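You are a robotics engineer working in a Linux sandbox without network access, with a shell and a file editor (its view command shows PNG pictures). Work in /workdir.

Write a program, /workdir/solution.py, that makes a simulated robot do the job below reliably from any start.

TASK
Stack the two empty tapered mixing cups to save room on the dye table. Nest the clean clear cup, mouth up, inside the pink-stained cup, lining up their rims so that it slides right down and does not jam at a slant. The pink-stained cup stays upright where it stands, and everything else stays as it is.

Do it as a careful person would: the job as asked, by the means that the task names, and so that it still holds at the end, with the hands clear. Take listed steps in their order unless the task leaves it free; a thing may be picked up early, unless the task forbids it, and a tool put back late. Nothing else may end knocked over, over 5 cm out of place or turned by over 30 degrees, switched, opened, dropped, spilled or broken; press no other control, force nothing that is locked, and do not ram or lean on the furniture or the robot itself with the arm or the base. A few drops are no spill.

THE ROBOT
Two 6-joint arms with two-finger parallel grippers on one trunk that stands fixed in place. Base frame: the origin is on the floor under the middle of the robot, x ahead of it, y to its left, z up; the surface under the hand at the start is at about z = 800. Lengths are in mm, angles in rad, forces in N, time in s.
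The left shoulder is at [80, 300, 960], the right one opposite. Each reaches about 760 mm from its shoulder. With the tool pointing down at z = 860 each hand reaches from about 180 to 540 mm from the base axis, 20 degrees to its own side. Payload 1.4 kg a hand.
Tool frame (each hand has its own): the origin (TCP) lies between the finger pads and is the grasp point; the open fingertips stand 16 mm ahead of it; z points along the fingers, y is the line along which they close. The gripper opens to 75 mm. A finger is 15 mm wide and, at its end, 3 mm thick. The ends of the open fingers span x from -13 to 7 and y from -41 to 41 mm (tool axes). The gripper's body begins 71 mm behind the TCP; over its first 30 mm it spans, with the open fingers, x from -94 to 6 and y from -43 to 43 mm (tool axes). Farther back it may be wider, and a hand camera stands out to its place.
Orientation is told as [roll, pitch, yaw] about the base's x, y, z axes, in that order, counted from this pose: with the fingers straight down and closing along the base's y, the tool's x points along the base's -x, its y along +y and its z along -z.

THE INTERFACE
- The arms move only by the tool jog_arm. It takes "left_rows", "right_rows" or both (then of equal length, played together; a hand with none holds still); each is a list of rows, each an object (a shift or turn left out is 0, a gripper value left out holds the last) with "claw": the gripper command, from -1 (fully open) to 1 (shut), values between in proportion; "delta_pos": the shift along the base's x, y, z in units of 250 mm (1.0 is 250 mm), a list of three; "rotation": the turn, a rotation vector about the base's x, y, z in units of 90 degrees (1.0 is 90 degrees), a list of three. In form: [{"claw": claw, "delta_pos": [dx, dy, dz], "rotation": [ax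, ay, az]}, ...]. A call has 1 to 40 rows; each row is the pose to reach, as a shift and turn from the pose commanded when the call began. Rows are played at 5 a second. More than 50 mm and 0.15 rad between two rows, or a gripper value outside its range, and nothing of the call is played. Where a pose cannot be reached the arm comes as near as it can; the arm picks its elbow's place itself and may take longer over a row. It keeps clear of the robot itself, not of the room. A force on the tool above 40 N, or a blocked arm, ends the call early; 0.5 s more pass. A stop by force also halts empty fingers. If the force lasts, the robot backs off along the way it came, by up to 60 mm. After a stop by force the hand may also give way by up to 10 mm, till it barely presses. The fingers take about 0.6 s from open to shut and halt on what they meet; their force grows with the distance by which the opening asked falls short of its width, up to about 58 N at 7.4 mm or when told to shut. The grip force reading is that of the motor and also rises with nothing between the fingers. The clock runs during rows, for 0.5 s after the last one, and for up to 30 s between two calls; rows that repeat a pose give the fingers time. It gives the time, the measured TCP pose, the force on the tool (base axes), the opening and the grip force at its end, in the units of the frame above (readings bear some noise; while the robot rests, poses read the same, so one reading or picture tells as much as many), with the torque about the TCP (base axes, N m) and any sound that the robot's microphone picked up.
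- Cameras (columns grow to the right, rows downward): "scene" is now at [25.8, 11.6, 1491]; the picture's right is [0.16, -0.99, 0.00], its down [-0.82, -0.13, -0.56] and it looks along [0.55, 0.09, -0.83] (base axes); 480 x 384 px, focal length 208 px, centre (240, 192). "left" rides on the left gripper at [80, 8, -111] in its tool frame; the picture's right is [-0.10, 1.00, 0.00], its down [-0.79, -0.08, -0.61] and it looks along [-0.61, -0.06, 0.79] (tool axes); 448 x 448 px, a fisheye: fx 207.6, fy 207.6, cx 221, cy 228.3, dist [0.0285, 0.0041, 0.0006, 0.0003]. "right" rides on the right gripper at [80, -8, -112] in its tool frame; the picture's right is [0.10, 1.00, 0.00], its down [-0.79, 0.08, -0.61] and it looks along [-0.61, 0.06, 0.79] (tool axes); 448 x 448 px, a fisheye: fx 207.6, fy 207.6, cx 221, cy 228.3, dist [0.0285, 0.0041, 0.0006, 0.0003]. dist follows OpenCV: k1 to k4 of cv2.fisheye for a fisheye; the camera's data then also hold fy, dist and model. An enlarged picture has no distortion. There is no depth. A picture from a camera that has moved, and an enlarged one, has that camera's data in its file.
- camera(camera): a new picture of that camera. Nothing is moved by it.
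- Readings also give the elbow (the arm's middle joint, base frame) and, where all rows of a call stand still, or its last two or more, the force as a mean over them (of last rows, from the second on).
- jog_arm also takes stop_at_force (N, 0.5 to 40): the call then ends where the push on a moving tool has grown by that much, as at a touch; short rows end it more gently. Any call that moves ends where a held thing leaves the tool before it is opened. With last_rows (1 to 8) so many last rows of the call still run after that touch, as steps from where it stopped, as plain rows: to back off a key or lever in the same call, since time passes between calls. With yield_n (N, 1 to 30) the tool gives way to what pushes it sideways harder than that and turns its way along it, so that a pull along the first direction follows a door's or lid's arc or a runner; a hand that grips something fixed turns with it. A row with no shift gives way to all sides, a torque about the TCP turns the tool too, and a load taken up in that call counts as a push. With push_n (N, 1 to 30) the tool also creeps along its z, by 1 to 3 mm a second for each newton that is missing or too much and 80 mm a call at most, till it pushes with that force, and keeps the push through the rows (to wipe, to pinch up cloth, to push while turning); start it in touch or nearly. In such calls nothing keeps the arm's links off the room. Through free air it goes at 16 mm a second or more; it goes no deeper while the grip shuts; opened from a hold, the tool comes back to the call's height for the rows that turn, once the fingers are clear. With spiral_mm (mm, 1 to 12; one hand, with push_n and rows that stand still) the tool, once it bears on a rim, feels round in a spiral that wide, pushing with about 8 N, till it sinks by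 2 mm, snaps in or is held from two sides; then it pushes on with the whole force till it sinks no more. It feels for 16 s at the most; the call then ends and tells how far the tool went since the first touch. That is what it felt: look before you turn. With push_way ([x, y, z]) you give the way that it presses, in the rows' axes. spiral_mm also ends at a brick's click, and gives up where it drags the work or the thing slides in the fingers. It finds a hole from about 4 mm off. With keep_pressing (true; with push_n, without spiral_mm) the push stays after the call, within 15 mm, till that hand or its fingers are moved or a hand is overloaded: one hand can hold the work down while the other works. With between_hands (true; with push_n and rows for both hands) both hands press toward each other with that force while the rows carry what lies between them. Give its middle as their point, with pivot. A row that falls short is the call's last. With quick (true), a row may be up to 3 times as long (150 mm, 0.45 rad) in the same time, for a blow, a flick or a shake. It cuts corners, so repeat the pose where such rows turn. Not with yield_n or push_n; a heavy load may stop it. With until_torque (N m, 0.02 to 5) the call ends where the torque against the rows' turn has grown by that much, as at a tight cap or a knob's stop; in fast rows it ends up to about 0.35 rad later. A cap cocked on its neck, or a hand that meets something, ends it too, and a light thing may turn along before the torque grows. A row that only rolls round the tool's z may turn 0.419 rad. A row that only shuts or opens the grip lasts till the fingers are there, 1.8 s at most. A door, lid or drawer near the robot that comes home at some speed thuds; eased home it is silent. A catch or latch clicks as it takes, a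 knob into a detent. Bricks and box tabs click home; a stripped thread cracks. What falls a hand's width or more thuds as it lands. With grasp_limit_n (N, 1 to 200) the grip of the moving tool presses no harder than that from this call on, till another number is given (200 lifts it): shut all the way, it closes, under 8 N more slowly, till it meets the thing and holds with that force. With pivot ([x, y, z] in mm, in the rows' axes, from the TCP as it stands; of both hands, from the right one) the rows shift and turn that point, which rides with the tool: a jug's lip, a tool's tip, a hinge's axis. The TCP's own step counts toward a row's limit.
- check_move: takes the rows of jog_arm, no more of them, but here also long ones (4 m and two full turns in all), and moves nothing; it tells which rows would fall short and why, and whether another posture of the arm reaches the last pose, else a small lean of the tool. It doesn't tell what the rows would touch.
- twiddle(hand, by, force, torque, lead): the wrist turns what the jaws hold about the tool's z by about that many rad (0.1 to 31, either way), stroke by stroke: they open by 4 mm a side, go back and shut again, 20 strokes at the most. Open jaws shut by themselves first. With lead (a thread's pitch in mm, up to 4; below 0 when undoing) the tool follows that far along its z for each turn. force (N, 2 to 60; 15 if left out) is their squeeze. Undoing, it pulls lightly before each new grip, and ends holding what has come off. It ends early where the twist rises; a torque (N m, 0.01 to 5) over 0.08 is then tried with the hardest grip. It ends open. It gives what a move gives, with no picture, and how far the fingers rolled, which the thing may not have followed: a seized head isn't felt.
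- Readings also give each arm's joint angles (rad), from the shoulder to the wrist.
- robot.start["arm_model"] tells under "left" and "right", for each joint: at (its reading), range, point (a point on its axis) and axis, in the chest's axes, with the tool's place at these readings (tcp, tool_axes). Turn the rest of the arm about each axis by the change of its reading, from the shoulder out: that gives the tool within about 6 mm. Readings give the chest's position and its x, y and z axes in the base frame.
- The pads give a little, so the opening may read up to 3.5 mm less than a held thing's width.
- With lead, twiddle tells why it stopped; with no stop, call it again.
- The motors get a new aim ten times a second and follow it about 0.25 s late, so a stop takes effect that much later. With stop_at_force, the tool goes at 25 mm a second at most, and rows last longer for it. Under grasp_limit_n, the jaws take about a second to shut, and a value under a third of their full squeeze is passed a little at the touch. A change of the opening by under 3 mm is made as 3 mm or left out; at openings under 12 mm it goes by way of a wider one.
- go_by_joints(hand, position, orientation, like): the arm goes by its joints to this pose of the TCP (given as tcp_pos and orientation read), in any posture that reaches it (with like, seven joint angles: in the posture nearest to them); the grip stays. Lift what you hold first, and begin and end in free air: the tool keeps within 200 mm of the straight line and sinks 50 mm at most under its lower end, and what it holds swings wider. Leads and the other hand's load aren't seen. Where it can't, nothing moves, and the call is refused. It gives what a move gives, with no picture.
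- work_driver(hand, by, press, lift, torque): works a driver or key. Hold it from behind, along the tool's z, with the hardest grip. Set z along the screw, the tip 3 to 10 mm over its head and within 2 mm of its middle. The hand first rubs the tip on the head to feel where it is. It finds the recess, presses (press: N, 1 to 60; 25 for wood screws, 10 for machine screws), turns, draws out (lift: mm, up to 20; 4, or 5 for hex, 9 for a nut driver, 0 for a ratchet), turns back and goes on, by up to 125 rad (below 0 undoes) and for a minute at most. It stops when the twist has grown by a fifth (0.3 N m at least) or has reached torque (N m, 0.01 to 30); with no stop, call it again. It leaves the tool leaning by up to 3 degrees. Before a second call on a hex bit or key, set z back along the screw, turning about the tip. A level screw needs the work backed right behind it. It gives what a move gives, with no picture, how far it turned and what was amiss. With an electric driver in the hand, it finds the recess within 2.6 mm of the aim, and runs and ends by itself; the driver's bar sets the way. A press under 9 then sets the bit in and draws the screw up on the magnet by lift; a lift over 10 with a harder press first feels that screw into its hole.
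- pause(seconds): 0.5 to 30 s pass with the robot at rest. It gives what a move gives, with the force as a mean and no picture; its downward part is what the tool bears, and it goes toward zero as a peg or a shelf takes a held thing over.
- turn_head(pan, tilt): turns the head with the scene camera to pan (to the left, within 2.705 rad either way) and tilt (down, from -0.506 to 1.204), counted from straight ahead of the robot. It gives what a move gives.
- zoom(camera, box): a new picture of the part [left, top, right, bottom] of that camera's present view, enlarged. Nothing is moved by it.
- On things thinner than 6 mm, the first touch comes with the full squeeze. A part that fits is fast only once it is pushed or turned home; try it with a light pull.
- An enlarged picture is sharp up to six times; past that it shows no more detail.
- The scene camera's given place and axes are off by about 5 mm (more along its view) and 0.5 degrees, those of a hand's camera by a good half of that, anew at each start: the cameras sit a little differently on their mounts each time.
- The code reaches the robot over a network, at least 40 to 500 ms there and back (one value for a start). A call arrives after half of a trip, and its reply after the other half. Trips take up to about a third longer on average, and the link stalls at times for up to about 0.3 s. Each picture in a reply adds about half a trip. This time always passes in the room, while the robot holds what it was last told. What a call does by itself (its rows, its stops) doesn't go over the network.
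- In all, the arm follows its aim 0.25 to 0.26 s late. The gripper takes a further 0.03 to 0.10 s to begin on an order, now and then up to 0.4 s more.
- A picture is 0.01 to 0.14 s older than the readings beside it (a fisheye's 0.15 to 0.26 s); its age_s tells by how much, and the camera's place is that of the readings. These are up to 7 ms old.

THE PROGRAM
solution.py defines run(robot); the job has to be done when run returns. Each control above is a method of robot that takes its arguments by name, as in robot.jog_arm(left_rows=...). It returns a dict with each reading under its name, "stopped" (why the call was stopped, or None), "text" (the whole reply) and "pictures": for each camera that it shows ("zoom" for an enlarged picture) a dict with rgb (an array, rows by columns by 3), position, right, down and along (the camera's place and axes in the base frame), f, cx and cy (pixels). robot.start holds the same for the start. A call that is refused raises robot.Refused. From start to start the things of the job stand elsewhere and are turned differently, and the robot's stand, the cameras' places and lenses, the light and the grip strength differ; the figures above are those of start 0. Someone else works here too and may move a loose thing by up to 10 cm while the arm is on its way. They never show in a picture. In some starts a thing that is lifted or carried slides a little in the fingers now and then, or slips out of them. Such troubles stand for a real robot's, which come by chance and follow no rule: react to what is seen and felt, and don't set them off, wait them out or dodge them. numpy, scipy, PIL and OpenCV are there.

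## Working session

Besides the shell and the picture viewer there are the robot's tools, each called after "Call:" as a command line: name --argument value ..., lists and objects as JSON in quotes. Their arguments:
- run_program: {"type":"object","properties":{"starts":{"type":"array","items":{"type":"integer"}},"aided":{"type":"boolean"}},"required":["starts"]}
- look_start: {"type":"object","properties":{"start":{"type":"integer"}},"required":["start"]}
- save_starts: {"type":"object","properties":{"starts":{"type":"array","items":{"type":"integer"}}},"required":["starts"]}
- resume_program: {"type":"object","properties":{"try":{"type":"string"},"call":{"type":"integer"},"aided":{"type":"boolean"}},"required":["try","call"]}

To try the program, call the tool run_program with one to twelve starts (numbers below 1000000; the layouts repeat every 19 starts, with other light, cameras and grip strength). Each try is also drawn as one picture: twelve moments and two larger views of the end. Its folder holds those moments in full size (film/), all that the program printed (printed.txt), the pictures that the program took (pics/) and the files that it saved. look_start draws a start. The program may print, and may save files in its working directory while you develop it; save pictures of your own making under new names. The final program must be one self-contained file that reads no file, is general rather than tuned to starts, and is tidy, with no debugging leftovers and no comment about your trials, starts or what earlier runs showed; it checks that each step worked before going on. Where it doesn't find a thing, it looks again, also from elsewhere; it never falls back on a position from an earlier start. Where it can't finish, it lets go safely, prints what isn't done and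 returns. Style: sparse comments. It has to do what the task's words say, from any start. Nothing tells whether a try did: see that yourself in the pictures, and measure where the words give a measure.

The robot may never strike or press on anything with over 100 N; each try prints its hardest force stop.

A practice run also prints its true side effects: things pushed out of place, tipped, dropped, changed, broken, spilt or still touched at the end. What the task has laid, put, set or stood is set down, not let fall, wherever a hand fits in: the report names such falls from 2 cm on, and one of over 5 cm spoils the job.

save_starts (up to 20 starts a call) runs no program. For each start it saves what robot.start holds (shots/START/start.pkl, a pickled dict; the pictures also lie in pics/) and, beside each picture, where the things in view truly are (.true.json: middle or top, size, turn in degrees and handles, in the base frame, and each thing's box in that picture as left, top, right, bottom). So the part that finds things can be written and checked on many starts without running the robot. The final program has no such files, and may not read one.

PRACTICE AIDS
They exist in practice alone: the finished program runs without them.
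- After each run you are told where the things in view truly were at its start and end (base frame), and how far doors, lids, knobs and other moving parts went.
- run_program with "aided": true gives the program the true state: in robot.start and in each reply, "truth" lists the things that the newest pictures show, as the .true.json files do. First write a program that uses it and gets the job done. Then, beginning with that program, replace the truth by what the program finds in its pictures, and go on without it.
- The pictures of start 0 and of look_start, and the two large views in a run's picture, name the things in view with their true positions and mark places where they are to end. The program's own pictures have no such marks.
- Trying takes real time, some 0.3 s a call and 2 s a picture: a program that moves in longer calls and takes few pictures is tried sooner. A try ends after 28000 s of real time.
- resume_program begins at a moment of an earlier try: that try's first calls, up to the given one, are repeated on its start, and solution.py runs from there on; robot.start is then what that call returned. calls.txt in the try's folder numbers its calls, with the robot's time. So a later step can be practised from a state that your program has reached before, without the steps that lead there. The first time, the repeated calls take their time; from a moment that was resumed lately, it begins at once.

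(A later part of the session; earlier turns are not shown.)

Call:
run_program --starts '[174117,328987,803021,648042,167457,214826,909696,632506,226048,5671,799036,206542]'

```text
start 174117: the program ran to its end; ended at 89 s after 41 calls; force stops 0; side effects: none; picture: runs/026_start174117/film.png
truly, at the start (base frame, mm): clear mixing cup middle [535.0, -111.0, 840.0], turned -117.0 degrees; stained mixing cup middle [617.0, 25.0, 841.0], turned -145.0 degrees; jar lid middle [401.0, -250.0, 888.0], turned -90.0 degrees; white cotton square middle [464.0, 282.0, 801.0], its own corners [[330.0, 403.0, 802.0], [338.0, 166.0, 801.0], [581.0, 169.0, 801.0], [574.0, 406.0, 802.0]], 100% lying open; lemon yellow dye jar middle [401.0, -250.0, 846.0], turned -90.0 degrees; jar lid middle [449.0, -317.0, 888.0], turned -90.0 degrees; turquoise dye jar middle [449.0, -317.0, 846.0], turned -90.0 degrees; jar lid middle [427.0, -168.0, 888.0], turned -90.0 degrees; fuchsia dye jar middle [427.0, -168.0, 846.0], turned -90.0 degrees; round dye tub middle [446.0, -451.0, 846.0], turned -80.0 degrees; pink cloth bundle middle [446.0, -452.0, 834.0]; fuchsia dye bottle middle [556.0, -286.0, 885.0], turned -90.0 degrees; yellow dye bottle middle [552.0, -217.0, 885.0], turned -90.0 degrees; nozzle cap middle [556.0, -286.0, 982.0], turned -90.0 degrees; nozzle cap middle [552.0, -217.0, 982.0], turned -90.0 degrees; turquoise dye bottle middle [610.0, -245.0, 885.0], turned -90.0 degrees
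truly, at the end (base frame, mm): clear mixing cup middle [617.0, 25.0, 848.0], turned -107.0 degrees; stained mixing cup middle [617.0, 25.0, 841.0], turned -145.0 degrees; jar lid middle [401.0, -250.0, 888.0], turned -90.0 degrees; lemon yellow dye jar middle [401.0, -250.0, 846.0], turned -90.0 degrees; jar lid middle [449.0, -317.0, 888.0], turned -90.0 degrees; turquoise dye jar middle [449.0, -317.0, 846.0], turned -90.0 degrees; white cotton square middle [464.0, 282.0, 801.0], its own corners [[330.0, 403.0, 802.0], [338.0, 166.0, 801.0], [581.0, 169.0, 801.0], [574.0, 406.0, 802.0]], 100% lying open; jar lid middle [427.0, -168.0, 888.0], turned -90.0 degrees; fuchsia dye jar middle [427.0, -168.0, 846.0], turned -90.0 degrees; round dye tub middle [446.0, -451.0, 846.0], turned -80.0 degrees; pink cloth bundle middle [446.0, -452.0, 834.0]; fuchsia dye bottle middle [556.0, -286.0, 885.0], turned -90.0 degrees; yellow dye bottle middle [552.0, -217.0, 885.0], turned -90.0 degrees; nozzle cap middle [556.0, -286.0, 982.0], turned -90.0 degrees; nozzle cap middle [552.0, -217.0, 982.0], turned -90.0 degrees; turquoise dye bottle middle [610.0, -245.0, 885.0], turned -90.0 degrees
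The clear cup is nested in the pink-stained cup.

start 328987: the program ran to its end; ended at 82 s after 38 calls; force stops 0; side effects: none; picture: runs/026_start328987/film.png
truly, at the start (base frame, mm): clear mixing cup middle [570.0, -144.0, 840.0], turned -173.0 degrees; stained mixing cup middle [598.0, -18.0, 841.0], turned -92.0 degrees; jar lid middle [401.0, -300.0, 888.0], turned -90.0 degrees; lemon yellow dye jar middle [401.0, -300.0, 846.0], turned -90.0 degrees; white cotton square middle [464.0, 232.0, 801.0], its own corners [[330.0, 353.0, 802.0], [338.0, 116.0, 801.0], [581.0, 119.0, 801.0], [574.0, 356.0, 802.0]], 100% lying open; jar lid middle [427.0, -218.0, 888.0], turned -90.0 degrees; fuchsia dye jar middle [427.0, -218.0, 846.0], turned -90.0 degrees; turquoise dye jar middle [449.0, -367.0, 846.0], turned -90.0 degrees; yellow dye bottle middle [552.0, -267.0, 885.0], turned -90.0 degrees; round dye tub middle [446.0, -501.0, 846.0], turned -80.0 degrees; pink cloth bundle middle [446.0, -502.0, 834.0]; fuchsia dye bottle middle [556.0, -336.0, 885.0], turned -90.0 degrees; nozzle cap middle [552.0, -267.0, 982.0], turned -90.0 degrees; nozzle cap middle [556.0, -336.0, 982.0], turned -90.0 degrees; turquoise dye bottle middle [610.0, -295.0, 885.0], turned -90.0 degrees; nozzle cap middle [610.0, -295.0, 982.0], turned -90.0 degrees
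truly, at the end (base frame, mm): clear mixing cup middle [598.0, -18.0, 849.0], turned -163.0 degrees; stained mixing cup middle [598.0, -18.0, 841.0], turned -92.0 degrees; jar lid middle [401.0, -300.0, 888.0], turned -90.0 degrees; lemon yellow dye jar middle [401.0, -300.0, 846.0], turned -90.0 degrees; jar lid middle [427.0, -218.0, 888.0], turned -90.0 degrees; fuchsia dye jar middle [427.0, -218.0, 846.0], turned -90.0 degrees; turquoise dye jar middle [449.0, -367.0, 846.0], turned -90.0 degrees; white cotton square middle [464.0, 232.0, 801.0], its own corners [[330.0, 353.0, 802.0], [338.0, 116.0, 801.0], [581.0, 119.0, 801.0], [574.0, 356.0, 802.0]], 100% lying open; yellow dye bottle middle [552.0, -267.0, 885.0], turned -90.0 degrees; round dye tub middle [446.0, -501.0, 846.0], turned -80.0 degrees; pink cloth bundle middle [446.0, -502.0, 834.0]; fuchsia dye bottle middle [556.0, -336.0, 885.0], turned -90.0 degrees; nozzle cap middle [552.0, -267.0, 982.0], turned -90.0 degrees; nozzle cap middle [556.0, -336.0, 982.0], turned -90.0 degrees; turquoise dye bottle middle [610.0, -295.0, 885.0], turned -90.0 degrees; nozzle cap middle [610.0, -295.0, 982.0], turned -90.0 degrees
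The clear cup is nested in the pink-stained cup.

start 803021: the program ran to its end; ended at 78 s after 38 calls; force stops 0; side effects: none; picture: runs/026_start803021/film.png
truly, at the start (base frame, mm): clear mixing cup middle [526.0, -10.0, 840.0], turned -26.0 degrees; stained mixing cup middle [648.0, 51.0, 841.0], turned 53.0 degrees; jar lid middle [499.0, -267.0, 888.0], turned -90.0 degrees; jar lid middle [451.0, -200.0, 888.0], turned -90.0 degrees; turquoise dye jar middle [499.0, -267.0, 846.0], turned -90.0 degrees; lemon yellow dye jar middle [451.0, -200.0, 846.0], turned -90.0 degrees; white cotton square middle [514.0, 332.0, 801.0], its own corners [[380.0, 453.0, 802.0], [388.0, 216.0, 801.0], [631.0, 219.0, 801.0], [624.0, 456.0, 802.0]], 100% lying open; round dye tub middle [496.0, -401.0, 846.0], turned -80.0 degrees; pink cloth bundle middle [496.0, -402.0, 834.0]; jar lid middle [477.0, -118.0, 888.0], turned -90.0 degrees; fuchsia dye jar middle [477.0, -118.0, 846.0], turned -90.0 degrees; fuchsia dye bottle middle [606.0, -236.0, 885.0], turned -90.0 degrees; nozzle cap middle [606.0, -236.0, 982.0], turned -90.0 degrees; yellow dye bottle middle [602.0, -167.0, 885.0], turned -90.0 degrees; nozzle cap middle [602.0, -167.0, 982.0], turned -90.0 degrees; red nozzle tip middle [602.0, -167.0, 1003.0], turned -90.0 degrees
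truly, at the end (base frame, mm): clear mixing cup middle [648.0, 51.0, 849.0], turned -16.0 degrees; stained mixing cup middle [648.0, 51.0, 841.0], turned 53.0 degrees; jar lid middle [499.0, -267.0, 888.0], turned -90.0 degrees; jar lid middle [451.0, -200.0, 888.0], turned -90.0 degrees; turquoise dye jar middle [499.0, -267.0, 846.0], turned -90.0 degrees; lemon yellow dye jar middle [451.0, -200.0, 846.0], turned -90.0 degrees; round dye tub middle [496.0, -401.0, 846.0], turned -80.0 degrees; pink cloth bundle middle [496.0, -402.0, 834.0]; white cotton square middle [514.0, 332.0, 801.0], its own corners [[380.0, 453.0, 802.0], [388.0, 216.0, 801.0], [631.0, 219.0, 801.0], [624.0, 456.0, 802.0]], 100% lying open; jar lid middle [477.0, -118.0, 888.0], turned -90.0 degrees; fuchsia dye jar middle [477.0, -118.0, 846.0], turned -90.0 degrees; fuchsia dye bottle middle [606.0, -236.0, 885.0], turned -90.0 degrees; nozzle cap middle [606.0, -236.0, 982.0], turned -90.0 degrees; yellow dye bottle middle [602.0, -167.0, 885.0], turned -90.0 degrees; nozzle cap middle [602.0, -167.0, 982.0], turned -90.0 degrees; red nozzle tip middle [602.0, -167.0, 1003.0], turned -90.0 degrees
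The clear cup is nested in the pink-stained cup.

start 648042: the program ran to its end; ended at 88 s after 41 calls; force stops 0; side effects: none; picture: runs/026_start648042/film.png
truly, at the start (base frame, mm): clear mixing cup middle [470.0, 1.0, 840.0], turned 71.0 degrees; stained mixing cup middle [593.0, 48.0, 841.0], turned -81.0 degrees; white cotton square middle [464.0, 332.0, 801.0], its own corners [[330.0, 453.0, 802.0], [338.0, 216.0, 801.0], [581.0, 219.0, 801.0], [574.0, 456.0, 802.0]], 100% lying open; jar lid middle [401.0, -200.0, 888.0], turned -90.0 degrees; lemon yellow dye jar middle [401.0, -200.0, 846.0], turned -90.0 degrees; jar lid middle [449.0, -267.0, 888.0], turned -90.0 degrees; turquoise dye jar middle [449.0, -267.0, 846.0], turned -90.0 degrees; round dye tub middle [446.0, -401.0, 846.0], turned -80.0 degrees; pink cloth bundle middle [446.0, -402.0, 834.0]; jar lid middle [427.0, -118.0, 888.0], turned -90.0 degrees; fuchsia dye jar middle [427.0, -118.0, 846.0], turned -90.0 degrees; fuchsia dye bottle middle [556.0, -236.0, 885.0], turned -90.0 degrees; nozzle cap middle [556.0, -236.0, 982.0], turned -90.0 degrees; yellow dye bottle middle [552.0, -167.0, 885.0], turned -90.0 degrees; nozzle cap middle [552.0, -167.0, 982.0], turned -90.0 degrees; red nozzle tip middle [552.0, -167.0, 1003.0], turned -90.0 degrees
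truly, at the end (base frame, mm): clear mixing cup middle [593.0, 48.0, 848.0], turned 86.0 degrees; stained mixing cup middle [593.0, 48.0, 841.0], turned -81.0 degrees; jar lid middle [401.0, -200.0, 888.0], turned -90.0 degrees; lemon yellow dye jar middle [401.0, -200.0, 846.0], turned -90.0 degrees; jar lid middle [449.0, -267.0, 888.0], turned -90.0 degrees; turquoise dye jar middle [449.0, -267.0, 846.0], turned -90.0 degrees; round dye tub middle [446.0, -401.0, 846.0], turned -80.0 degrees; pink cloth bundle middle [446.0, -402.0, 834.0]; white cotton square middle [464.0, 332.0, 801.0], its own corners [[330.0, 453.0, 802.0], [338.0, 216.0, 801.0], [581.0, 219.0, 801.0], [574.0, 456.0, 802.0]], 100% lying open; jar lid middle [427.0, -118.0, 888.0], turned -90.0 degrees; fuchsia dye jar middle [427.0, -118.0, 846.0], turned -90.0 degrees; fuchsia dye bottle middle [556.0, -236.0, 885.0], turned -90.0 degrees; nozzle cap middle [556.0, -236.0, 982.0], turned -90.0 degrees; yellow dye bottle middle [552.0, -167.0, 885.0], turned -90.0 degrees; nozzle cap middle [552.0, -167.0, 982.0], turned -90.0 degrees; red nozzle tip middle [552.0, -167.0, 1003.0], turned -90.0 degrees
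The clear cup is nested in the pink-stained cup.

start 167457: the program ran to its end; ended at 89 s after 41 calls; force stops 0; side effects: none; picture: runs/026_start167457/film.png
truly, at the start (base frame, mm): clear mixing cup middle [500.0, -62.0, 840.0], turned 172.0 degrees; stained mixing cup middle [622.0, 96.0, 841.0], turned -72.0 degrees; jar lid middle [401.0, -250.0, 888.0], turned -90.0 degrees; white cotton square middle [464.0, 282.0, 801.0], its own corners [[330.0, 403.0, 802.0], [338.0, 166.0, 801.0], [581.0, 169.0, 801.0], [574.0, 406.0, 802.0]], 100% lying open; lemon yellow dye jar middle [401.0, -250.0, 846.0], turned -90.0 degrees; jar lid middle [449.0, -317.0, 888.0], turned -90.0 degrees; turquoise dye jar middle [449.0, -317.0, 846.0], turned -90.0 degrees; jar lid middle [427.0, -168.0, 888.0], turned -90.0 degrees; fuchsia dye jar middle [427.0, -168.0, 846.0], turned -90.0 degrees; round dye tub middle [446.0, -451.0, 846.0], turned -80.0 degrees; pink cloth bundle middle [446.0, -452.0, 834.0]; fuchsia dye bottle middle [556.0, -286.0, 885.0], turned -90.0 degrees; yellow dye bottle middle [552.0, -217.0, 885.0], turned -90.0 degrees; nozzle cap middle [556.0, -286.0, 982.0], turned -90.0 degrees; nozzle cap middle [552.0, -217.0, 982.0], turned -90.0 degrees; red nozzle tip middle [552.0, -217.0, 1003.0], turned -90.0 degrees
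truly, at the end (base frame, mm): clear mixing cup middle [622.0, 96.0, 849.0], turned -164.0 degrees; stained mixing cup middle [622.0, 96.0, 841.0], turned -72.0 degrees; jar lid middle [401.0, -250.0, 888.0], turned -90.0 degrees; lemon yellow dye jar middle [401.0, -250.0, 846.0], turned -90.0 degrees; jar lid middle [449.0, -317.0, 888.0], turned -90.0 degrees; turquoise dye jar middle [449.0, -317.0, 846.0], turned -90.0 degrees; white cotton square middle [464.0, 282.0, 801.0], its own corners [[330.0, 403.0, 802.0], [338.0, 166.0, 801.0], [581.0, 169.0, 801.0], [574.0, 406.0, 802.0]], 100% lying open; jar lid middle [427.0, -168.0, 888.0], turned -90.0 degrees; fuchsia dye jar middle [427.0, -168.0, 846.0], turned -90.0 degrees; round dye tub middle [446.0, -451.0, 846.0], turned -80.0 degrees; pink cloth bundle middle [446.0, -452.0, 834.0]; fuchsia dye bottle middle [556.0, -286.0, 885.0], turned -90.0 degrees; yellow dye bottle middle [552.0, -217.0, 885.0], turned -90.0 degrees; nozzle cap middle [556.0, -286.0, 982.0], turned -90.0 degrees; nozzle cap middle [552.0, -217.0, 982.0], turned -90.0 degrees; red nozzle tip middle [552.0, -217.0, 1003.0], turned -90.0 degrees
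The clear cup is nested in the pink-stained cup.

start 214826: the program ran to its end; ended at 90 s after 38 calls; force stops 0; side effects: none; picture: runs/026_start214826/film.png
truly, at the start (base frame, mm): clear mixing cup middle [640.0, -21.0, 840.0], turned 90.0 degrees; stained mixing cup middle [717.0, 127.0, 841.0], turned -98.0 degrees; jar lid middle [499.0, -267.0, 888.0], turned -90.0 degrees; jar lid middle [451.0, -200.0, 888.0], turned -90.0 degrees; turquoise dye jar middle [499.0, -267.0, 846.0], turned -90.0 degrees; lemon yellow dye jar middle [451.0, -200.0, 846.0], turned -90.0 degrees; white cotton square middle [514.0, 332.0, 801.0], its own corners [[380.0, 453.0, 802.0], [388.0, 216.0, 801.0], [631.0, 219.0, 801.0], [624.0, 456.0, 802.0]], 100% lying open; round dye tub middle [496.0, -401.0, 846.0], turned -80.0 degrees; pink cloth bundle middle [496.0, -402.0, 834.0]; jar lid middle [477.0, -118.0, 888.0], turned -90.0 degrees; fuchsia dye jar middle [477.0, -118.0, 846.0], turned -90.0 degrees; fuchsia dye bottle middle [606.0, -236.0, 885.0], turned -90.0 degrees; nozzle cap middle [606.0, -236.0, 982.0], turned -90.0 degrees; yellow dye bottle middle [602.0, -167.0, 885.0], turned -90.0 degrees; nozzle cap middle [602.0, -167.0, 982.0], turned -90.0 degrees; red nozzle tip middle [602.0, -167.0, 1003.0], turned -90.0 degrees
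truly, at the end (base frame, mm): clear mixing cup middle [717.0, 127.0, 848.0], turned 98.0 degrees; stained mixing cup middle [717.0, 127.0, 841.0], turned -98.0 degrees; jar lid middle [499.0, -267.0, 888.0], turned -90.0 degrees; jar lid middle [451.0, -200.0, 888.0], turned -90.0 degrees; turquoise dye jar middle [499.0, -267.0, 846.0], turned -90.0 degrees; lemon yellow dye jar middle [451.0, -200.0, 846.0], turned -90.0 degrees; round dye tub middle [496.0, -401.0, 846.0], turned -80.0 degrees; pink cloth bundle middle [496.0, -402.0, 834.0]; white cotton square middle [514.0, 332.0, 801.0], its own corners [[380.0, 453.0, 802.0], [388.0, 216.0, 801.0], [631.0, 219.0, 801.0], [624.0, 456.0, 802.0]], 100% lying open; jar lid middle [477.0, -118.0, 888.0], turned -90.0 degrees; fuchsia dye jar middle [477.0, -118.0, 846.0], turned -90.0 degrees; fuchsia dye bottle middle [606.0, -236.0, 885.0], turned -90.0 degrees; nozzle cap middle [606.0, -236.0, 982.0], turned -90.0 degrees; yellow dye bottle middle [602.0, -167.0, 885.0], turned -90.0 degrees; nozzle cap middle [602.0, -167.0, 982.0], turned -90.0 degrees; red nozzle tip middle [602.0, -167.0, 1003.0], turned -90.0 degrees
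The clear cup is nested in the pink-stained cup.

start 909696: the program ran to its end; ended at 103 s after 50 calls; force stops 0; side effects: none; picture: runs/026_start909696/film.png
truly, at the start (base frame, mm): clear mixing cup middle [571.0, -151.0, 840.0], turned -109.0 degrees; stained mixing cup middle [640.0, -49.0, 841.0], turned -86.0 degrees; jar lid middle [401.0, -300.0, 888.0], turned -90.0 degrees; lemon yellow dye jar middle [401.0, -300.0, 846.0], turned -90.0 degrees; white cotton square middle [464.0, 232.0, 801.0], its own corners [[330.0, 353.0, 802.0], [338.0, 116.0, 801.0], [581.0, 119.0, 801.0], [574.0, 356.0, 802.0]], 100% lying open; jar lid middle [427.0, -218.0, 888.0], turned -90.0 degrees; fuchsia dye jar middle [427.0, -218.0, 846.0], turned -90.0 degrees; turquoise dye jar middle [449.0, -367.0, 846.0], turned -90.0 degrees; yellow dye bottle middle [552.0, -267.0, 885.0], turned -90.0 degrees; round dye tub middle [446.0, -501.0, 846.0], turned -80.0 degrees; pink cloth bundle middle [446.0, -502.0, 834.0]; fuchsia dye bottle middle [556.0, -336.0, 885.0], turned -90.0 degrees; nozzle cap middle [552.0, -267.0, 982.0], turned -90.0 degrees; nozzle cap middle [556.0, -336.0, 982.0], turned -90.0 degrees; red nozzle tip middle [556.0, -336.0, 1003.0], turned -90.0 degrees; turquoise dye bottle middle [610.0, -295.0, 885.0], turned -90.0 degrees
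truly, at the end (base frame, mm): clear mixing cup middle [638.0, -48.0, 848.0], turned -98.0 degrees; stained mixing cup middle [638.0, -48.0, 841.0], turned -86.0 degrees; jar lid middle [401.0, -300.0, 888.0], turned -90.0 degrees; lemon yellow dye jar middle [401.0, -300.0, 846.0], turned -90.0 degrees; jar lid middle [427.0, -218.0, 888.0], turned -90.0 degrees; fuchsia dye jar middle [427.0, -218.0, 846.0], turned -90.0 degrees; turquoise dye jar middle [449.0, -367.0, 846.0], turned -90.0 degrees; white cotton square middle [464.0, 232.0, 801.0], its own corners [[330.0, 353.0, 802.0], [338.0, 116.0, 801.0], [581.0, 119.0, 801.0], [574.0, 356.0, 802.0]], 100% lying open; yellow dye bottle middle [552.0, -267.0, 885.0], turned -90.0 degrees; round dye tub middle [446.0, -501.0, 846.0], turned -80.0 degrees; pink cloth bundle middle [446.0, -502.0, 834.0]; fuchsia dye bottle middle [556.0, -336.0, 885.0], turned -90.0 degrees; nozzle cap middle [552.0, -267.0, 982.0], turned -90.0 degrees; nozzle cap middle [556.0, -336.0, 982.0], turned -90.0 degrees; red nozzle tip middle [556.0, -336.0, 1003.0], turned -90.0 degrees; turquoise dye bottle middle [610.0, -295.0, 885.0], turned -90.0 degrees
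The clear cup is nested in the pink-stained cup.

start 632506: the program ran to its end; ended at 88 s after 38 calls; force stops 0; side effects: none; picture: runs/026_start632506/film.png
truly, at the start (base frame, mm): clear mixing cup middle [516.0, -110.0, 840.0], turned 162.0 degrees; stained mixing cup middle [581.0, 15.0, 841.0], turned -160.0 degrees; jar lid middle [351.0, -300.0, 888.0], turned -90.0 degrees; lemon yellow dye jar middle [351.0, -300.0, 846.0], turned -90.0 degrees; jar lid middle [399.0, -367.0, 888.0], turned -90.0 degrees; white cotton square middle [414.0, 232.0, 801.0], its own corners [[280.0, 353.0, 802.0], [288.0, 116.0, 801.0], [531.0, 119.0, 801.0], [524.0, 356.0, 802.0]], 100% lying open; turquoise dye jar middle [399.0, -367.0, 846.0], turned -90.0 degrees; round dye tub middle [396.0, -501.0, 846.0], turned -80.0 degrees; pink cloth bundle middle [396.0, -502.0, 834.0]; jar lid middle [377.0, -218.0, 888.0], turned -90.0 degrees; fuchsia dye jar middle [377.0, -218.0, 846.0], turned -90.0 degrees; fuchsia dye bottle middle [506.0, -336.0, 885.0], turned -90.0 degrees; nozzle cap middle [506.0, -336.0, 982.0], turned -90.0 degrees; yellow dye bottle middle [502.0, -267.0, 885.0], turned -90.0 degrees; nozzle cap middle [502.0, -267.0, 982.0], turned -90.0 degrees; red nozzle tip middle [502.0, -267.0, 1003.0], turned -90.0 degrees
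truly, at the end (base frame, mm): clear mixing cup middle [581.0, 15.0, 848.0], turned 174.0 degrees; stained mixing cup middle [581.0, 15.0, 841.0], turned -160.0 degrees; jar lid middle [351.0, -300.0, 888.0], turned -90.0 degrees; lemon yellow dye jar middle [351.0, -300.0, 846.0], turned -90.0 degrees; jar lid middle [399.0, -367.0, 888.0], turned -90.0 degrees; turquoise dye jar middle [399.0, -367.0, 846.0], turned -90.0 degrees; round dye tub middle [396.0, -501.0, 846.0], turned -80.0 degrees; pink cloth bundle middle [396.0, -502.0, 834.0]; jar lid middle [377.0, -218.0, 888.0], turned -90.0 degrees; fuchsia dye jar middle [377.0, -218.0, 846.0], turned -90.0 degrees; white cotton square middle [414.0, 232.0, 801.0], its own corners [[280.0, 353.0, 802.0], [288.0, 116.0, 801.0], [531.0, 119.0, 801.0], [524.0, 356.0, 802.0]], 100% lying open; fuchsia dye bottle middle [506.0, -336.0, 885.0], turned -90.0 degrees; nozzle cap middle [506.0, -336.0, 982.0], turned -90.0 degrees; yellow dye bottle middle [502.0, -267.0, 885.0], turned -90.0 degrees; nozzle cap middle [502.0, -267.0, 982.0], turned -90.0 degrees; red nozzle tip middle [502.0, -267.0, 1003.0], turned -90.0 degrees
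The clear cup is nested in the pink-stained cup.

start 226048: the program ran to its end; ended at 96 s after 43 calls; force stops 0; side effects: none; picture: runs/026_start226048/film.png
truly, at the start (base frame, mm): clear mixing cup middle [526.0, -10.0, 840.0], turned -26.0 degrees; stained mixing cup middle [648.0, 51.0, 841.0], turned 53.0 degrees; jar lid middle [499.0, -267.0, 888.0], turned -90.0 degrees; jar lid middle [451.0, -200.0, 888.0], turned -90.0 degrees; turquoise dye jar middle [499.0, -267.0, 846.0], turned -90.0 degrees; lemon yellow dye jar middle [451.0, -200.0, 846.0], turned -90.0 degrees; white cotton square middle [514.0, 332.0, 801.0], its own corners [[380.0, 453.0, 802.0], [388.0, 216.0, 801.0], [631.0, 219.0, 801.0], [624.0, 456.0, 802.0]], 100% lying open; round dye tub middle [496.0, -401.0, 846.0], turned -80.0 degrees; pink cloth bundle middle [496.0, -402.0, 834.0]; jar lid middle [477.0, -118.0, 888.0], turned -90.0 degrees; fuchsia dye jar middle [477.0, -118.0, 846.0], turned -90.0 degrees; fuchsia dye bottle middle [606.0, -236.0, 885.0], turned -90.0 degrees; nozzle cap middle [606.0, -236.0, 982.0], turned -90.0 degrees; yellow dye bottle middle [602.0, -167.0, 885.0], turned -90.0 degrees; nozzle cap middle [602.0, -167.0, 982.0], turned -90.0 degrees; red nozzle tip middle [602.0, -167.0, 1003.0], turned -90.0 degrees
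truly, at the end (base frame, mm): clear mixing cup middle [648.0, 51.0, 848.0], turned -26.0 degrees; stained mixing cup middle [648.0, 51.0, 841.0], turned 53.0 degrees; jar lid middle [499.0, -267.0, 888.0], turned -90.0 degrees; jar lid middle [451.0, -200.0, 888.0], turned -90.0 degrees; turquoise dye jar middle [499.0, -267.0, 846.0], turned -90.0 degrees; lemon yellow dye jar middle [451.0, -200.0, 846.0], turned -90.0 degrees; round dye tub middle [496.0, -401.0, 846.0], turned -80.0 degrees; pink cloth bundle middle [496.0, -402.0, 834.0]; white cotton square middle [514.0, 332.0, 801.0], its own corners [[380.0, 453.0, 802.0], [388.0, 216.0, 801.0], [631.0, 219.0, 801.0], [624.0, 456.0, 802.0]], 100% lying open; jar lid middle [477.0, -118.0, 888.0], turned -90.0 degrees; fuchsia dye jar middle [477.0, -118.0, 846.0], turned -90.0 degrees; fuchsia dye bottle middle [606.0, -236.0, 885.0], turned -90.0 degrees; nozzle cap middle [606.0, -236.0, 982.0], turned -90.0 degrees; yellow dye bottle middle [602.0, -167.0, 885.0], turned -90.0 degrees; nozzle cap middle [602.0, -167.0, 982.0], turned -90.0 degrees; red nozzle tip middle [602.0, -167.0, 1003.0], turned -90.0 degrees
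The clear cup is nested in the pink-stained cup.

start 5671: the program ran to its end; ended at 82 s after 38 calls; force stops 0; side effects: none; picture: runs/026_start5671/film.png
truly, at the start (base frame, mm): clear mixing cup middle [470.0, 1.0, 840.0], turned 71.0 degrees; stained mixing cup middle [593.0, 48.0, 841.0], turned -81.0 degrees; white cotton square middle [464.0, 332.0, 801.0], its own corners [[330.0, 453.0, 802.0], [338.0, 216.0, 801.0], [581.0, 219.0, 801.0], [574.0, 456.0, 802.0]], 100% lying open; jar lid middle [401.0, -200.0, 888.0], turned -90.0 degrees; lemon yellow dye jar middle [401.0, -200.0, 846.0], turned -90.0 degrees; jar lid middle [449.0, -267.0, 888.0], turned -90.0 degrees; turquoise dye jar middle [449.0, -267.0, 846.0], turned -90.0 degrees; round dye tub middle [446.0, -401.0, 846.0], turned -80.0 degrees; pink cloth bundle middle [446.0, -402.0, 834.0]; jar lid middle [427.0, -118.0, 888.0], turned -90.0 degrees; fuchsia dye jar middle [427.0, -118.0, 846.0], turned -90.0 degrees; fuchsia dye bottle middle [556.0, -236.0, 885.0], turned -90.0 degrees; nozzle cap middle [556.0, -236.0, 982.0], turned -90.0 degrees; yellow dye bottle middle [552.0, -167.0, 885.0], turned -90.0 degrees; nozzle cap middle [552.0, -167.0, 982.0], turned -90.0 degrees; red nozzle tip middle [552.0, -167.0, 1003.0], turned -90.0 degrees
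truly, at the end (base frame, mm): clear mixing cup middle [593.0, 48.0, 849.0], turned 81.0 degrees; stained mixing cup middle [593.0, 48.0, 841.0], turned -81.0 degrees; jar lid middle [401.0, -200.0, 888.0], turned -90.0 degrees; lemon yellow dye jar middle [401.0, -200.0, 846.0], turned -90.0 degrees; jar lid middle [449.0, -267.0, 888.0], turned -90.0 degrees; turquoise dye jar middle [449.0, -267.0, 846.0], turned -90.0 degrees; round dye tub middle [446.0, -401.0, 846.0], turned -80.0 degrees; pink cloth bundle middle [446.0, -402.0, 834.0]; white cotton square middle [464.0, 332.0, 801.0], its own corners [[330.0, 453.0, 802.0], [338.0, 216.0, 801.0], [581.0, 219.0, 801.0], [574.0, 456.0, 802.0]], 100% lying open; jar lid middle [427.0, -118.0, 888.0], turned -90.0 degrees; fuchsia dye jar middle [427.0, -118.0, 846.0], turned -90.0 degrees; fuchsia dye bottle middle [556.0, -236.0, 885.0], turned -90.0 degrees; nozzle cap middle [556.0, -236.0, 982.0], turned -90.0 degrees; yellow dye bottle middle [552.0, -167.0, 885.0], turned -90.0 degrees; nozzle cap middle [552.0, -167.0, 982.0], turned -90.0 degrees; red nozzle tip middle [552.0, -167.0, 1003.0], turned -90.0 degrees
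The clear cup is nested in the pink-stained cup.

start 799036: the program ran to its end; ended at 82 s after 38 calls; force stops 0; side effects: none; picture: runs/026_start799036/film.png
truly, at the start (base frame, mm): clear mixing cup middle [500.0, -62.0, 840.0], turned 172.0 degrees; stained mixing cup middle [622.0, 96.0, 841.0], turned -72.0 degrees; jar lid middle [401.0, -250.0, 888.0], turned -90.0 degrees; white cotton square middle [464.0, 282.0, 801.0], its own corners [[330.0, 403.0, 802.0], [338.0, 166.0, 801.0], [581.0, 169.0, 801.0], [574.0, 406.0, 802.0]], 100% lying open; lemon yellow dye jar middle [401.0, -250.0, 846.0], turned -90.0 degrees; jar lid middle [449.0, -317.0, 888.0], turned -90.0 degrees; turquoise dye jar middle [449.0, -317.0, 846.0], turned -90.0 degrees; jar lid middle [427.0, -168.0, 888.0], turned -90.0 degrees; fuchsia dye jar middle [427.0, -168.0, 846.0], turned -90.0 degrees; round dye tub middle [446.0, -451.0, 846.0], turned -80.0 degrees; pink cloth bundle middle [446.0, -452.0, 834.0]; fuchsia dye bottle middle [556.0, -286.0, 885.0], turned -90.0 degrees; yellow dye bottle middle [552.0, -217.0, 885.0], turned -90.0 degrees; nozzle cap middle [556.0, -286.0, 982.0], turned -90.0 degrees; nozzle cap middle [552.0, -217.0, 982.0], turned -90.0 degrees; red nozzle tip middle [552.0, -217.0, 1003.0], turned -90.0 degrees
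truly, at the end (base frame, mm): clear mixing cup middle [621.0, 96.0, 849.0], turned -170.0 degrees; stained mixing cup middle [622.0, 96.0, 841.0], turned -71.0 degrees; jar lid middle [401.0, -250.0, 888.0], turned -90.0 degrees; lemon yellow dye jar middle [401.0, -250.0, 846.0], turned -90.0 degrees; jar lid middle [449.0, -317.0, 888.0], turned -90.0 degrees; turquoise dye jar middle [449.0, -317.0, 846.0], turned -90.0 degrees; white cotton square middle [464.0, 282.0, 801.0], its own corners [[330.0, 403.0, 802.0], [338.0, 166.0, 801.0], [581.0, 169.0, 801.0], [574.0, 406.0, 802.0]], 100% lying open; jar lid middle [427.0, -168.0, 888.0], turned -90.0 degrees; fuchsia dye jar middle [427.0, -168.0, 846.0], turned -90.0 degrees; round dye tub middle [446.0, -451.0, 846.0], turned -80.0 degrees; pink cloth bundle middle [446.0, -452.0, 834.0]; fuchsia dye bottle middle [556.0, -286.0, 885.0], turned -90.0 degrees; yellow dye bottle middle [552.0, -217.0, 885.0], turned -90.0 degrees; nozzle cap middle [556.0, -286.0, 982.0], turned -90.0 degrees; nozzle cap middle [552.0, -217.0, 982.0], turned -90.0 degrees; red nozzle tip middle [552.0, -217.0, 1003.0], turned -90.0 degrees
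The clear cup is nested in the pink-stained cup.

start 206542: the program ran to its end; ended at 88 s after 38 calls; force stops 0; side effects: none; picture: runs/026_start206542/film.png
truly, at the start (base frame, mm): clear mixing cup middle [640.0, -21.0, 840.0], turned 90.0 degrees; stained mixing cup middle [717.0, 127.0, 841.0], turned -98.0 degrees; jar lid middle [499.0, -267.0, 888.0], turned -90.0 degrees; jar lid middle [451.0, -200.0, 888.0], turned -90.0 degrees; turquoise dye jar middle [499.0, -267.0, 846.0], turned -90.0 degrees; lemon yellow dye jar middle [451.0, -200.0, 846.0], turned -90.0 degrees; white cotton square middle [514.0, 332.0, 801.0], its own corners [[380.0, 453.0, 802.0], [388.0, 216.0, 801.0], [631.0, 219.0, 801.0], [624.0, 456.0, 802.0]], 100% lying open; round dye tub middle [496.0, -401.0, 846.0], turned -80.0 degrees; pink cloth bundle middle [496.0, -402.0, 834.0]; jar lid middle [477.0, -118.0, 888.0], turned -90.0 degrees; fuchsia dye jar middle [477.0, -118.0, 846.0], turned -90.0 degrees; fuchsia dye bottle middle [606.0, -236.0, 885.0], turned -90.0 degrees; nozzle cap middle [606.0, -236.0, 982.0], turned -90.0 degrees; yellow dye bottle middle [602.0, -167.0, 885.0], turned -90.0 degrees; nozzle cap middle [602.0, -167.0, 982.0], turned -90.0 degrees; red nozzle tip middle [602.0, -167.0, 1003.0], turned -90.0 degrees
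truly, at the end (base frame, mm): clear mixing cup middle [717.0, 127.0, 849.0], turned 107.0 degrees; stained mixing cup middle [717.0, 127.0, 841.0], turned -98.0 degrees; jar lid middle [499.0, -267.0, 888.0], turned -90.0 degrees; jar lid middle [451.0, -200.0, 888.0], turned -90.0 degrees; turquoise dye jar middle [499.0, -267.0, 846.0], turned -90.0 degrees; lemon yellow dye jar middle [451.0, -200.0, 846.0], turned -90.0 degrees; round dye tub middle [496.0, -401.0, 846.0], turned -80.0 degrees; pink cloth bundle middle [496.0, -402.0, 834.0]; white cotton square middle [514.0, 332.0, 801.0], its own corners [[380.0, 453.0, 802.0], [388.0, 216.0, 801.0], [631.0, 219.0, 801.0], [624.0, 456.0, 802.0]], 100% lying open; jar lid middle [477.0, -118.0, 888.0], turned -90.0 degrees; fuchsia dye jar middle [477.0, -118.0, 846.0], turned -90.0 degrees; fuchsia dye bottle middle [606.0, -236.0, 885.0], turned -90.0 degrees; nozzle cap middle [606.0, -236.0, 982.0], turned -90.0 degrees; yellow dye bottle middle [602.0, -167.0, 885.0], turned -90.0 degrees; nozzle cap middle [602.0, -167.0, 982.0], turned -90.0 degrees; red nozzle tip middle [602.0, -167.0, 1003.0], turned -90.0 degrees
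The clear cup is nested in the pink-stained cup.
```

Call:
run_program --starts '[3,4,8,13,16,74]'

```text
start 3: the simulator could not run this start; take another

start 4: the simulator could not run this start; take another

start 8: the simulator could not run this start; take another

start 13: the simulator could not run this start; take another

start 16: the simulator could not run this start; take another

start 74: the simulator could not run this start; take another
```

```bash
cd /workdir; ls runs/026_start226048 runs/026_start226048/pics | head -50; cut -c1-110 runs/026_start226048/calls.txt | tail -30
python3 - <<'EOF'
import glob
from PIL import Image
ds=sorted(glob.glob('/workdir/runs/026_start*'))+sorted(glob.glob('/workdir/runs/025_start*'))
W=Image.new('RGB',(6*230,4*230))
for i,d in enumerate(ds[:24]):
    z=sorted(glob.glob(d+'/pics/*zoom*.png'))
    if z: W.paste(Image.open(z[-1]).convert('RGB').resize((228,228)),((i%6)*230,(i//6)*230))
W.save('/tmp/last_views.png')
EOF
```

```text
runs/026_start226048:
calls.txt
film
film.png
pics
printed.txt
solution.py

runs/026_start226048/pics:
000_left.json
000_left.png
000_right.json
000_right.png
000_scene.json
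000_scene.png
002_scene.json
002_scene.png
003_zoom.json
003_zoom.png
004_zoom.json
004_zoom.png
005_zoom.json
005_zoom.png
010_zoom.json
010_zoom.png
011_zoom.json
011_zoom.png
014_zoom.json
014_zoom.png
016_zoom.json
016_zoom.png
019_zoom.json
019_zoom.png
021_zoom.json
021_zoom.png
025_zoom.json
025_zoom.png
029_zoom.json
029_zoom.png
031_zoom.json
031_zoom.png
034_zoom.json
034_zoom.png
035_zoom.json
035_zoom.png
038_zoom.json
038_zoom.png
039_zoom.json
039_zoom.png
042_zoom.json
14 29.6 s jog_arm
15 29.9 s zoom
16 33.2 s jog_arm
17 33.4 s zoom
18 37.1 s jog_arm
19 40.0 s jog_arm
20 40.3 s zoom
21 45.4 s jog_arm
22 50.3 s jog_arm
23 50.6 s zoom
24 52.0 s zoom
25 56.8 s jog_arm
26 57.0 s zoom
27 58.4 s zoom
28 62.1 s jog_arm
29 62.4 s zoom
30 63.7 s zoom
31 68.5 s jog_arm
32 68.8 s zoom
33 70.1 s zoom
34 74.7 s jog_arm
35 75.0 s zoom
36 76.2 s zoom
37 79.2 s jog_arm
38 82.5 s jog_arm
39 85.3 s jog_arm
40 85.5 s zoom
41 87.2 s zoom
42 90.4 s jog_arm
43 95.4 s jog_arm
```

View /tmp/last_views.png

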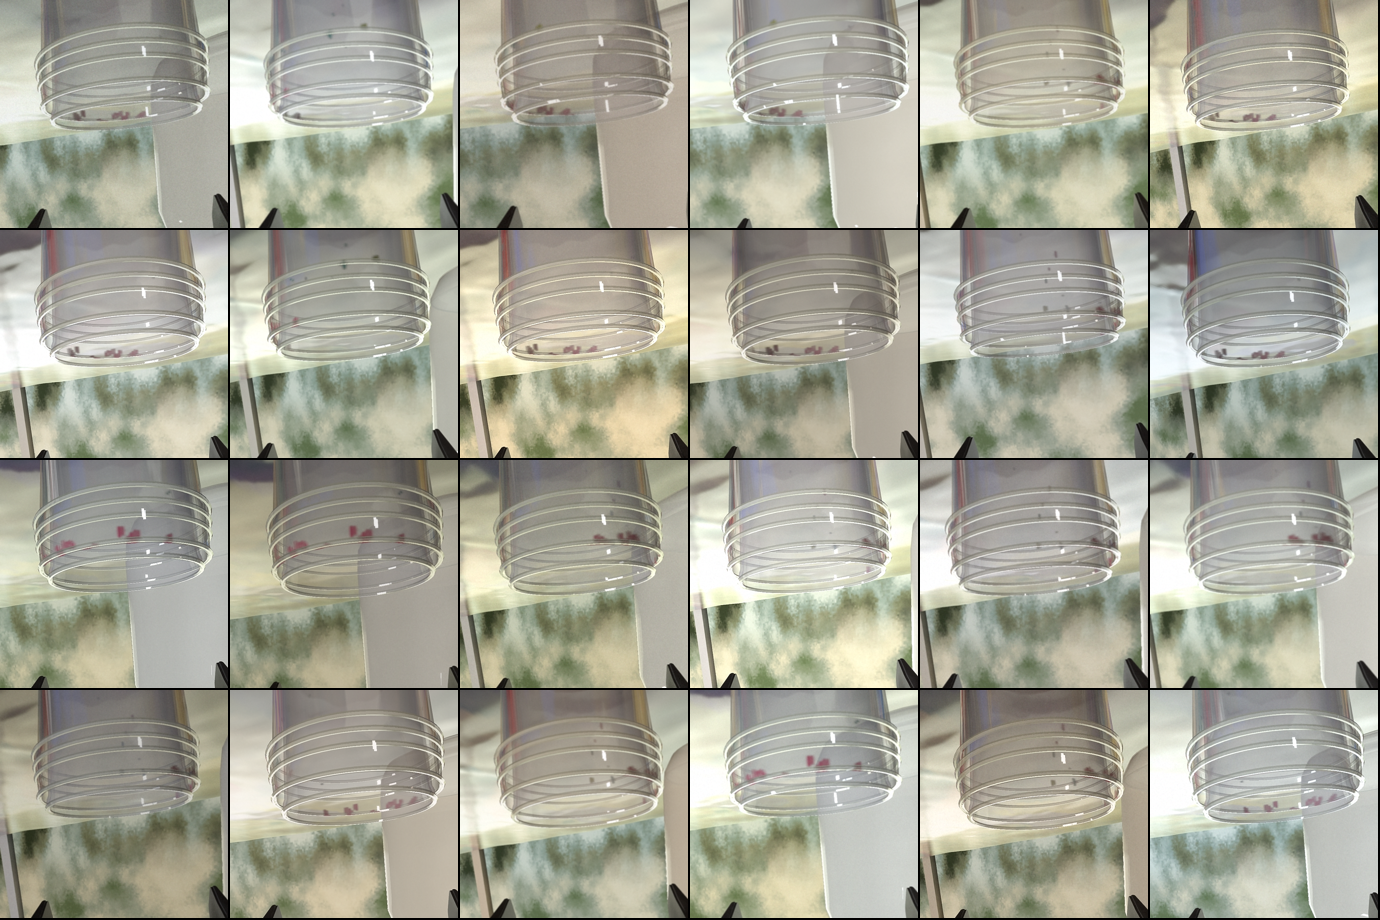

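```bash
cd /workdir; md5sum solution.py runs/025_start54472/solution.py runs/026_start206542/solution.py; grep -c "DBG\|dbg\|SPY\|truth" solution.py; tail -n 28 solution.py
```

```text
1c59795fa8b2ce382cae3ce0fe52685d  solution.py
1c59795fa8b2ce382cae3ce0fe52685d  runs/025_start54472/solution.py
1c59795fa8b2ce382cae3ce0fe52685d  runs/026_start206542/solution.py
0
        else:
            self.let_go()
        self.stand_aside()


def run(robot):
    def trouble_in(step):
        try:
            step()
        except (Setback, robot.Refused) as trouble:
            return trouble
        return None

    job = Job(robot)
    for swing in (0.0, 0.0, 0.2, -0.2, 0.0, 0.2):
        job.swing = swing
        why = trouble_in(job.attempt)
        if why is None:
            trouble_in(job.stand_aside)
            print('The clear cup is nested in the pink-stained cup.')
            return
        if trouble_in(job.recover):
            trouble_in(job.recover)
    for _ in range(2):
        if job.held:
            trouble_in(job.set_down)
            trouble_in(job.recover)
    print(f'Not done: the clear cup is not nested in the pink-stained cup ({why}).')
```

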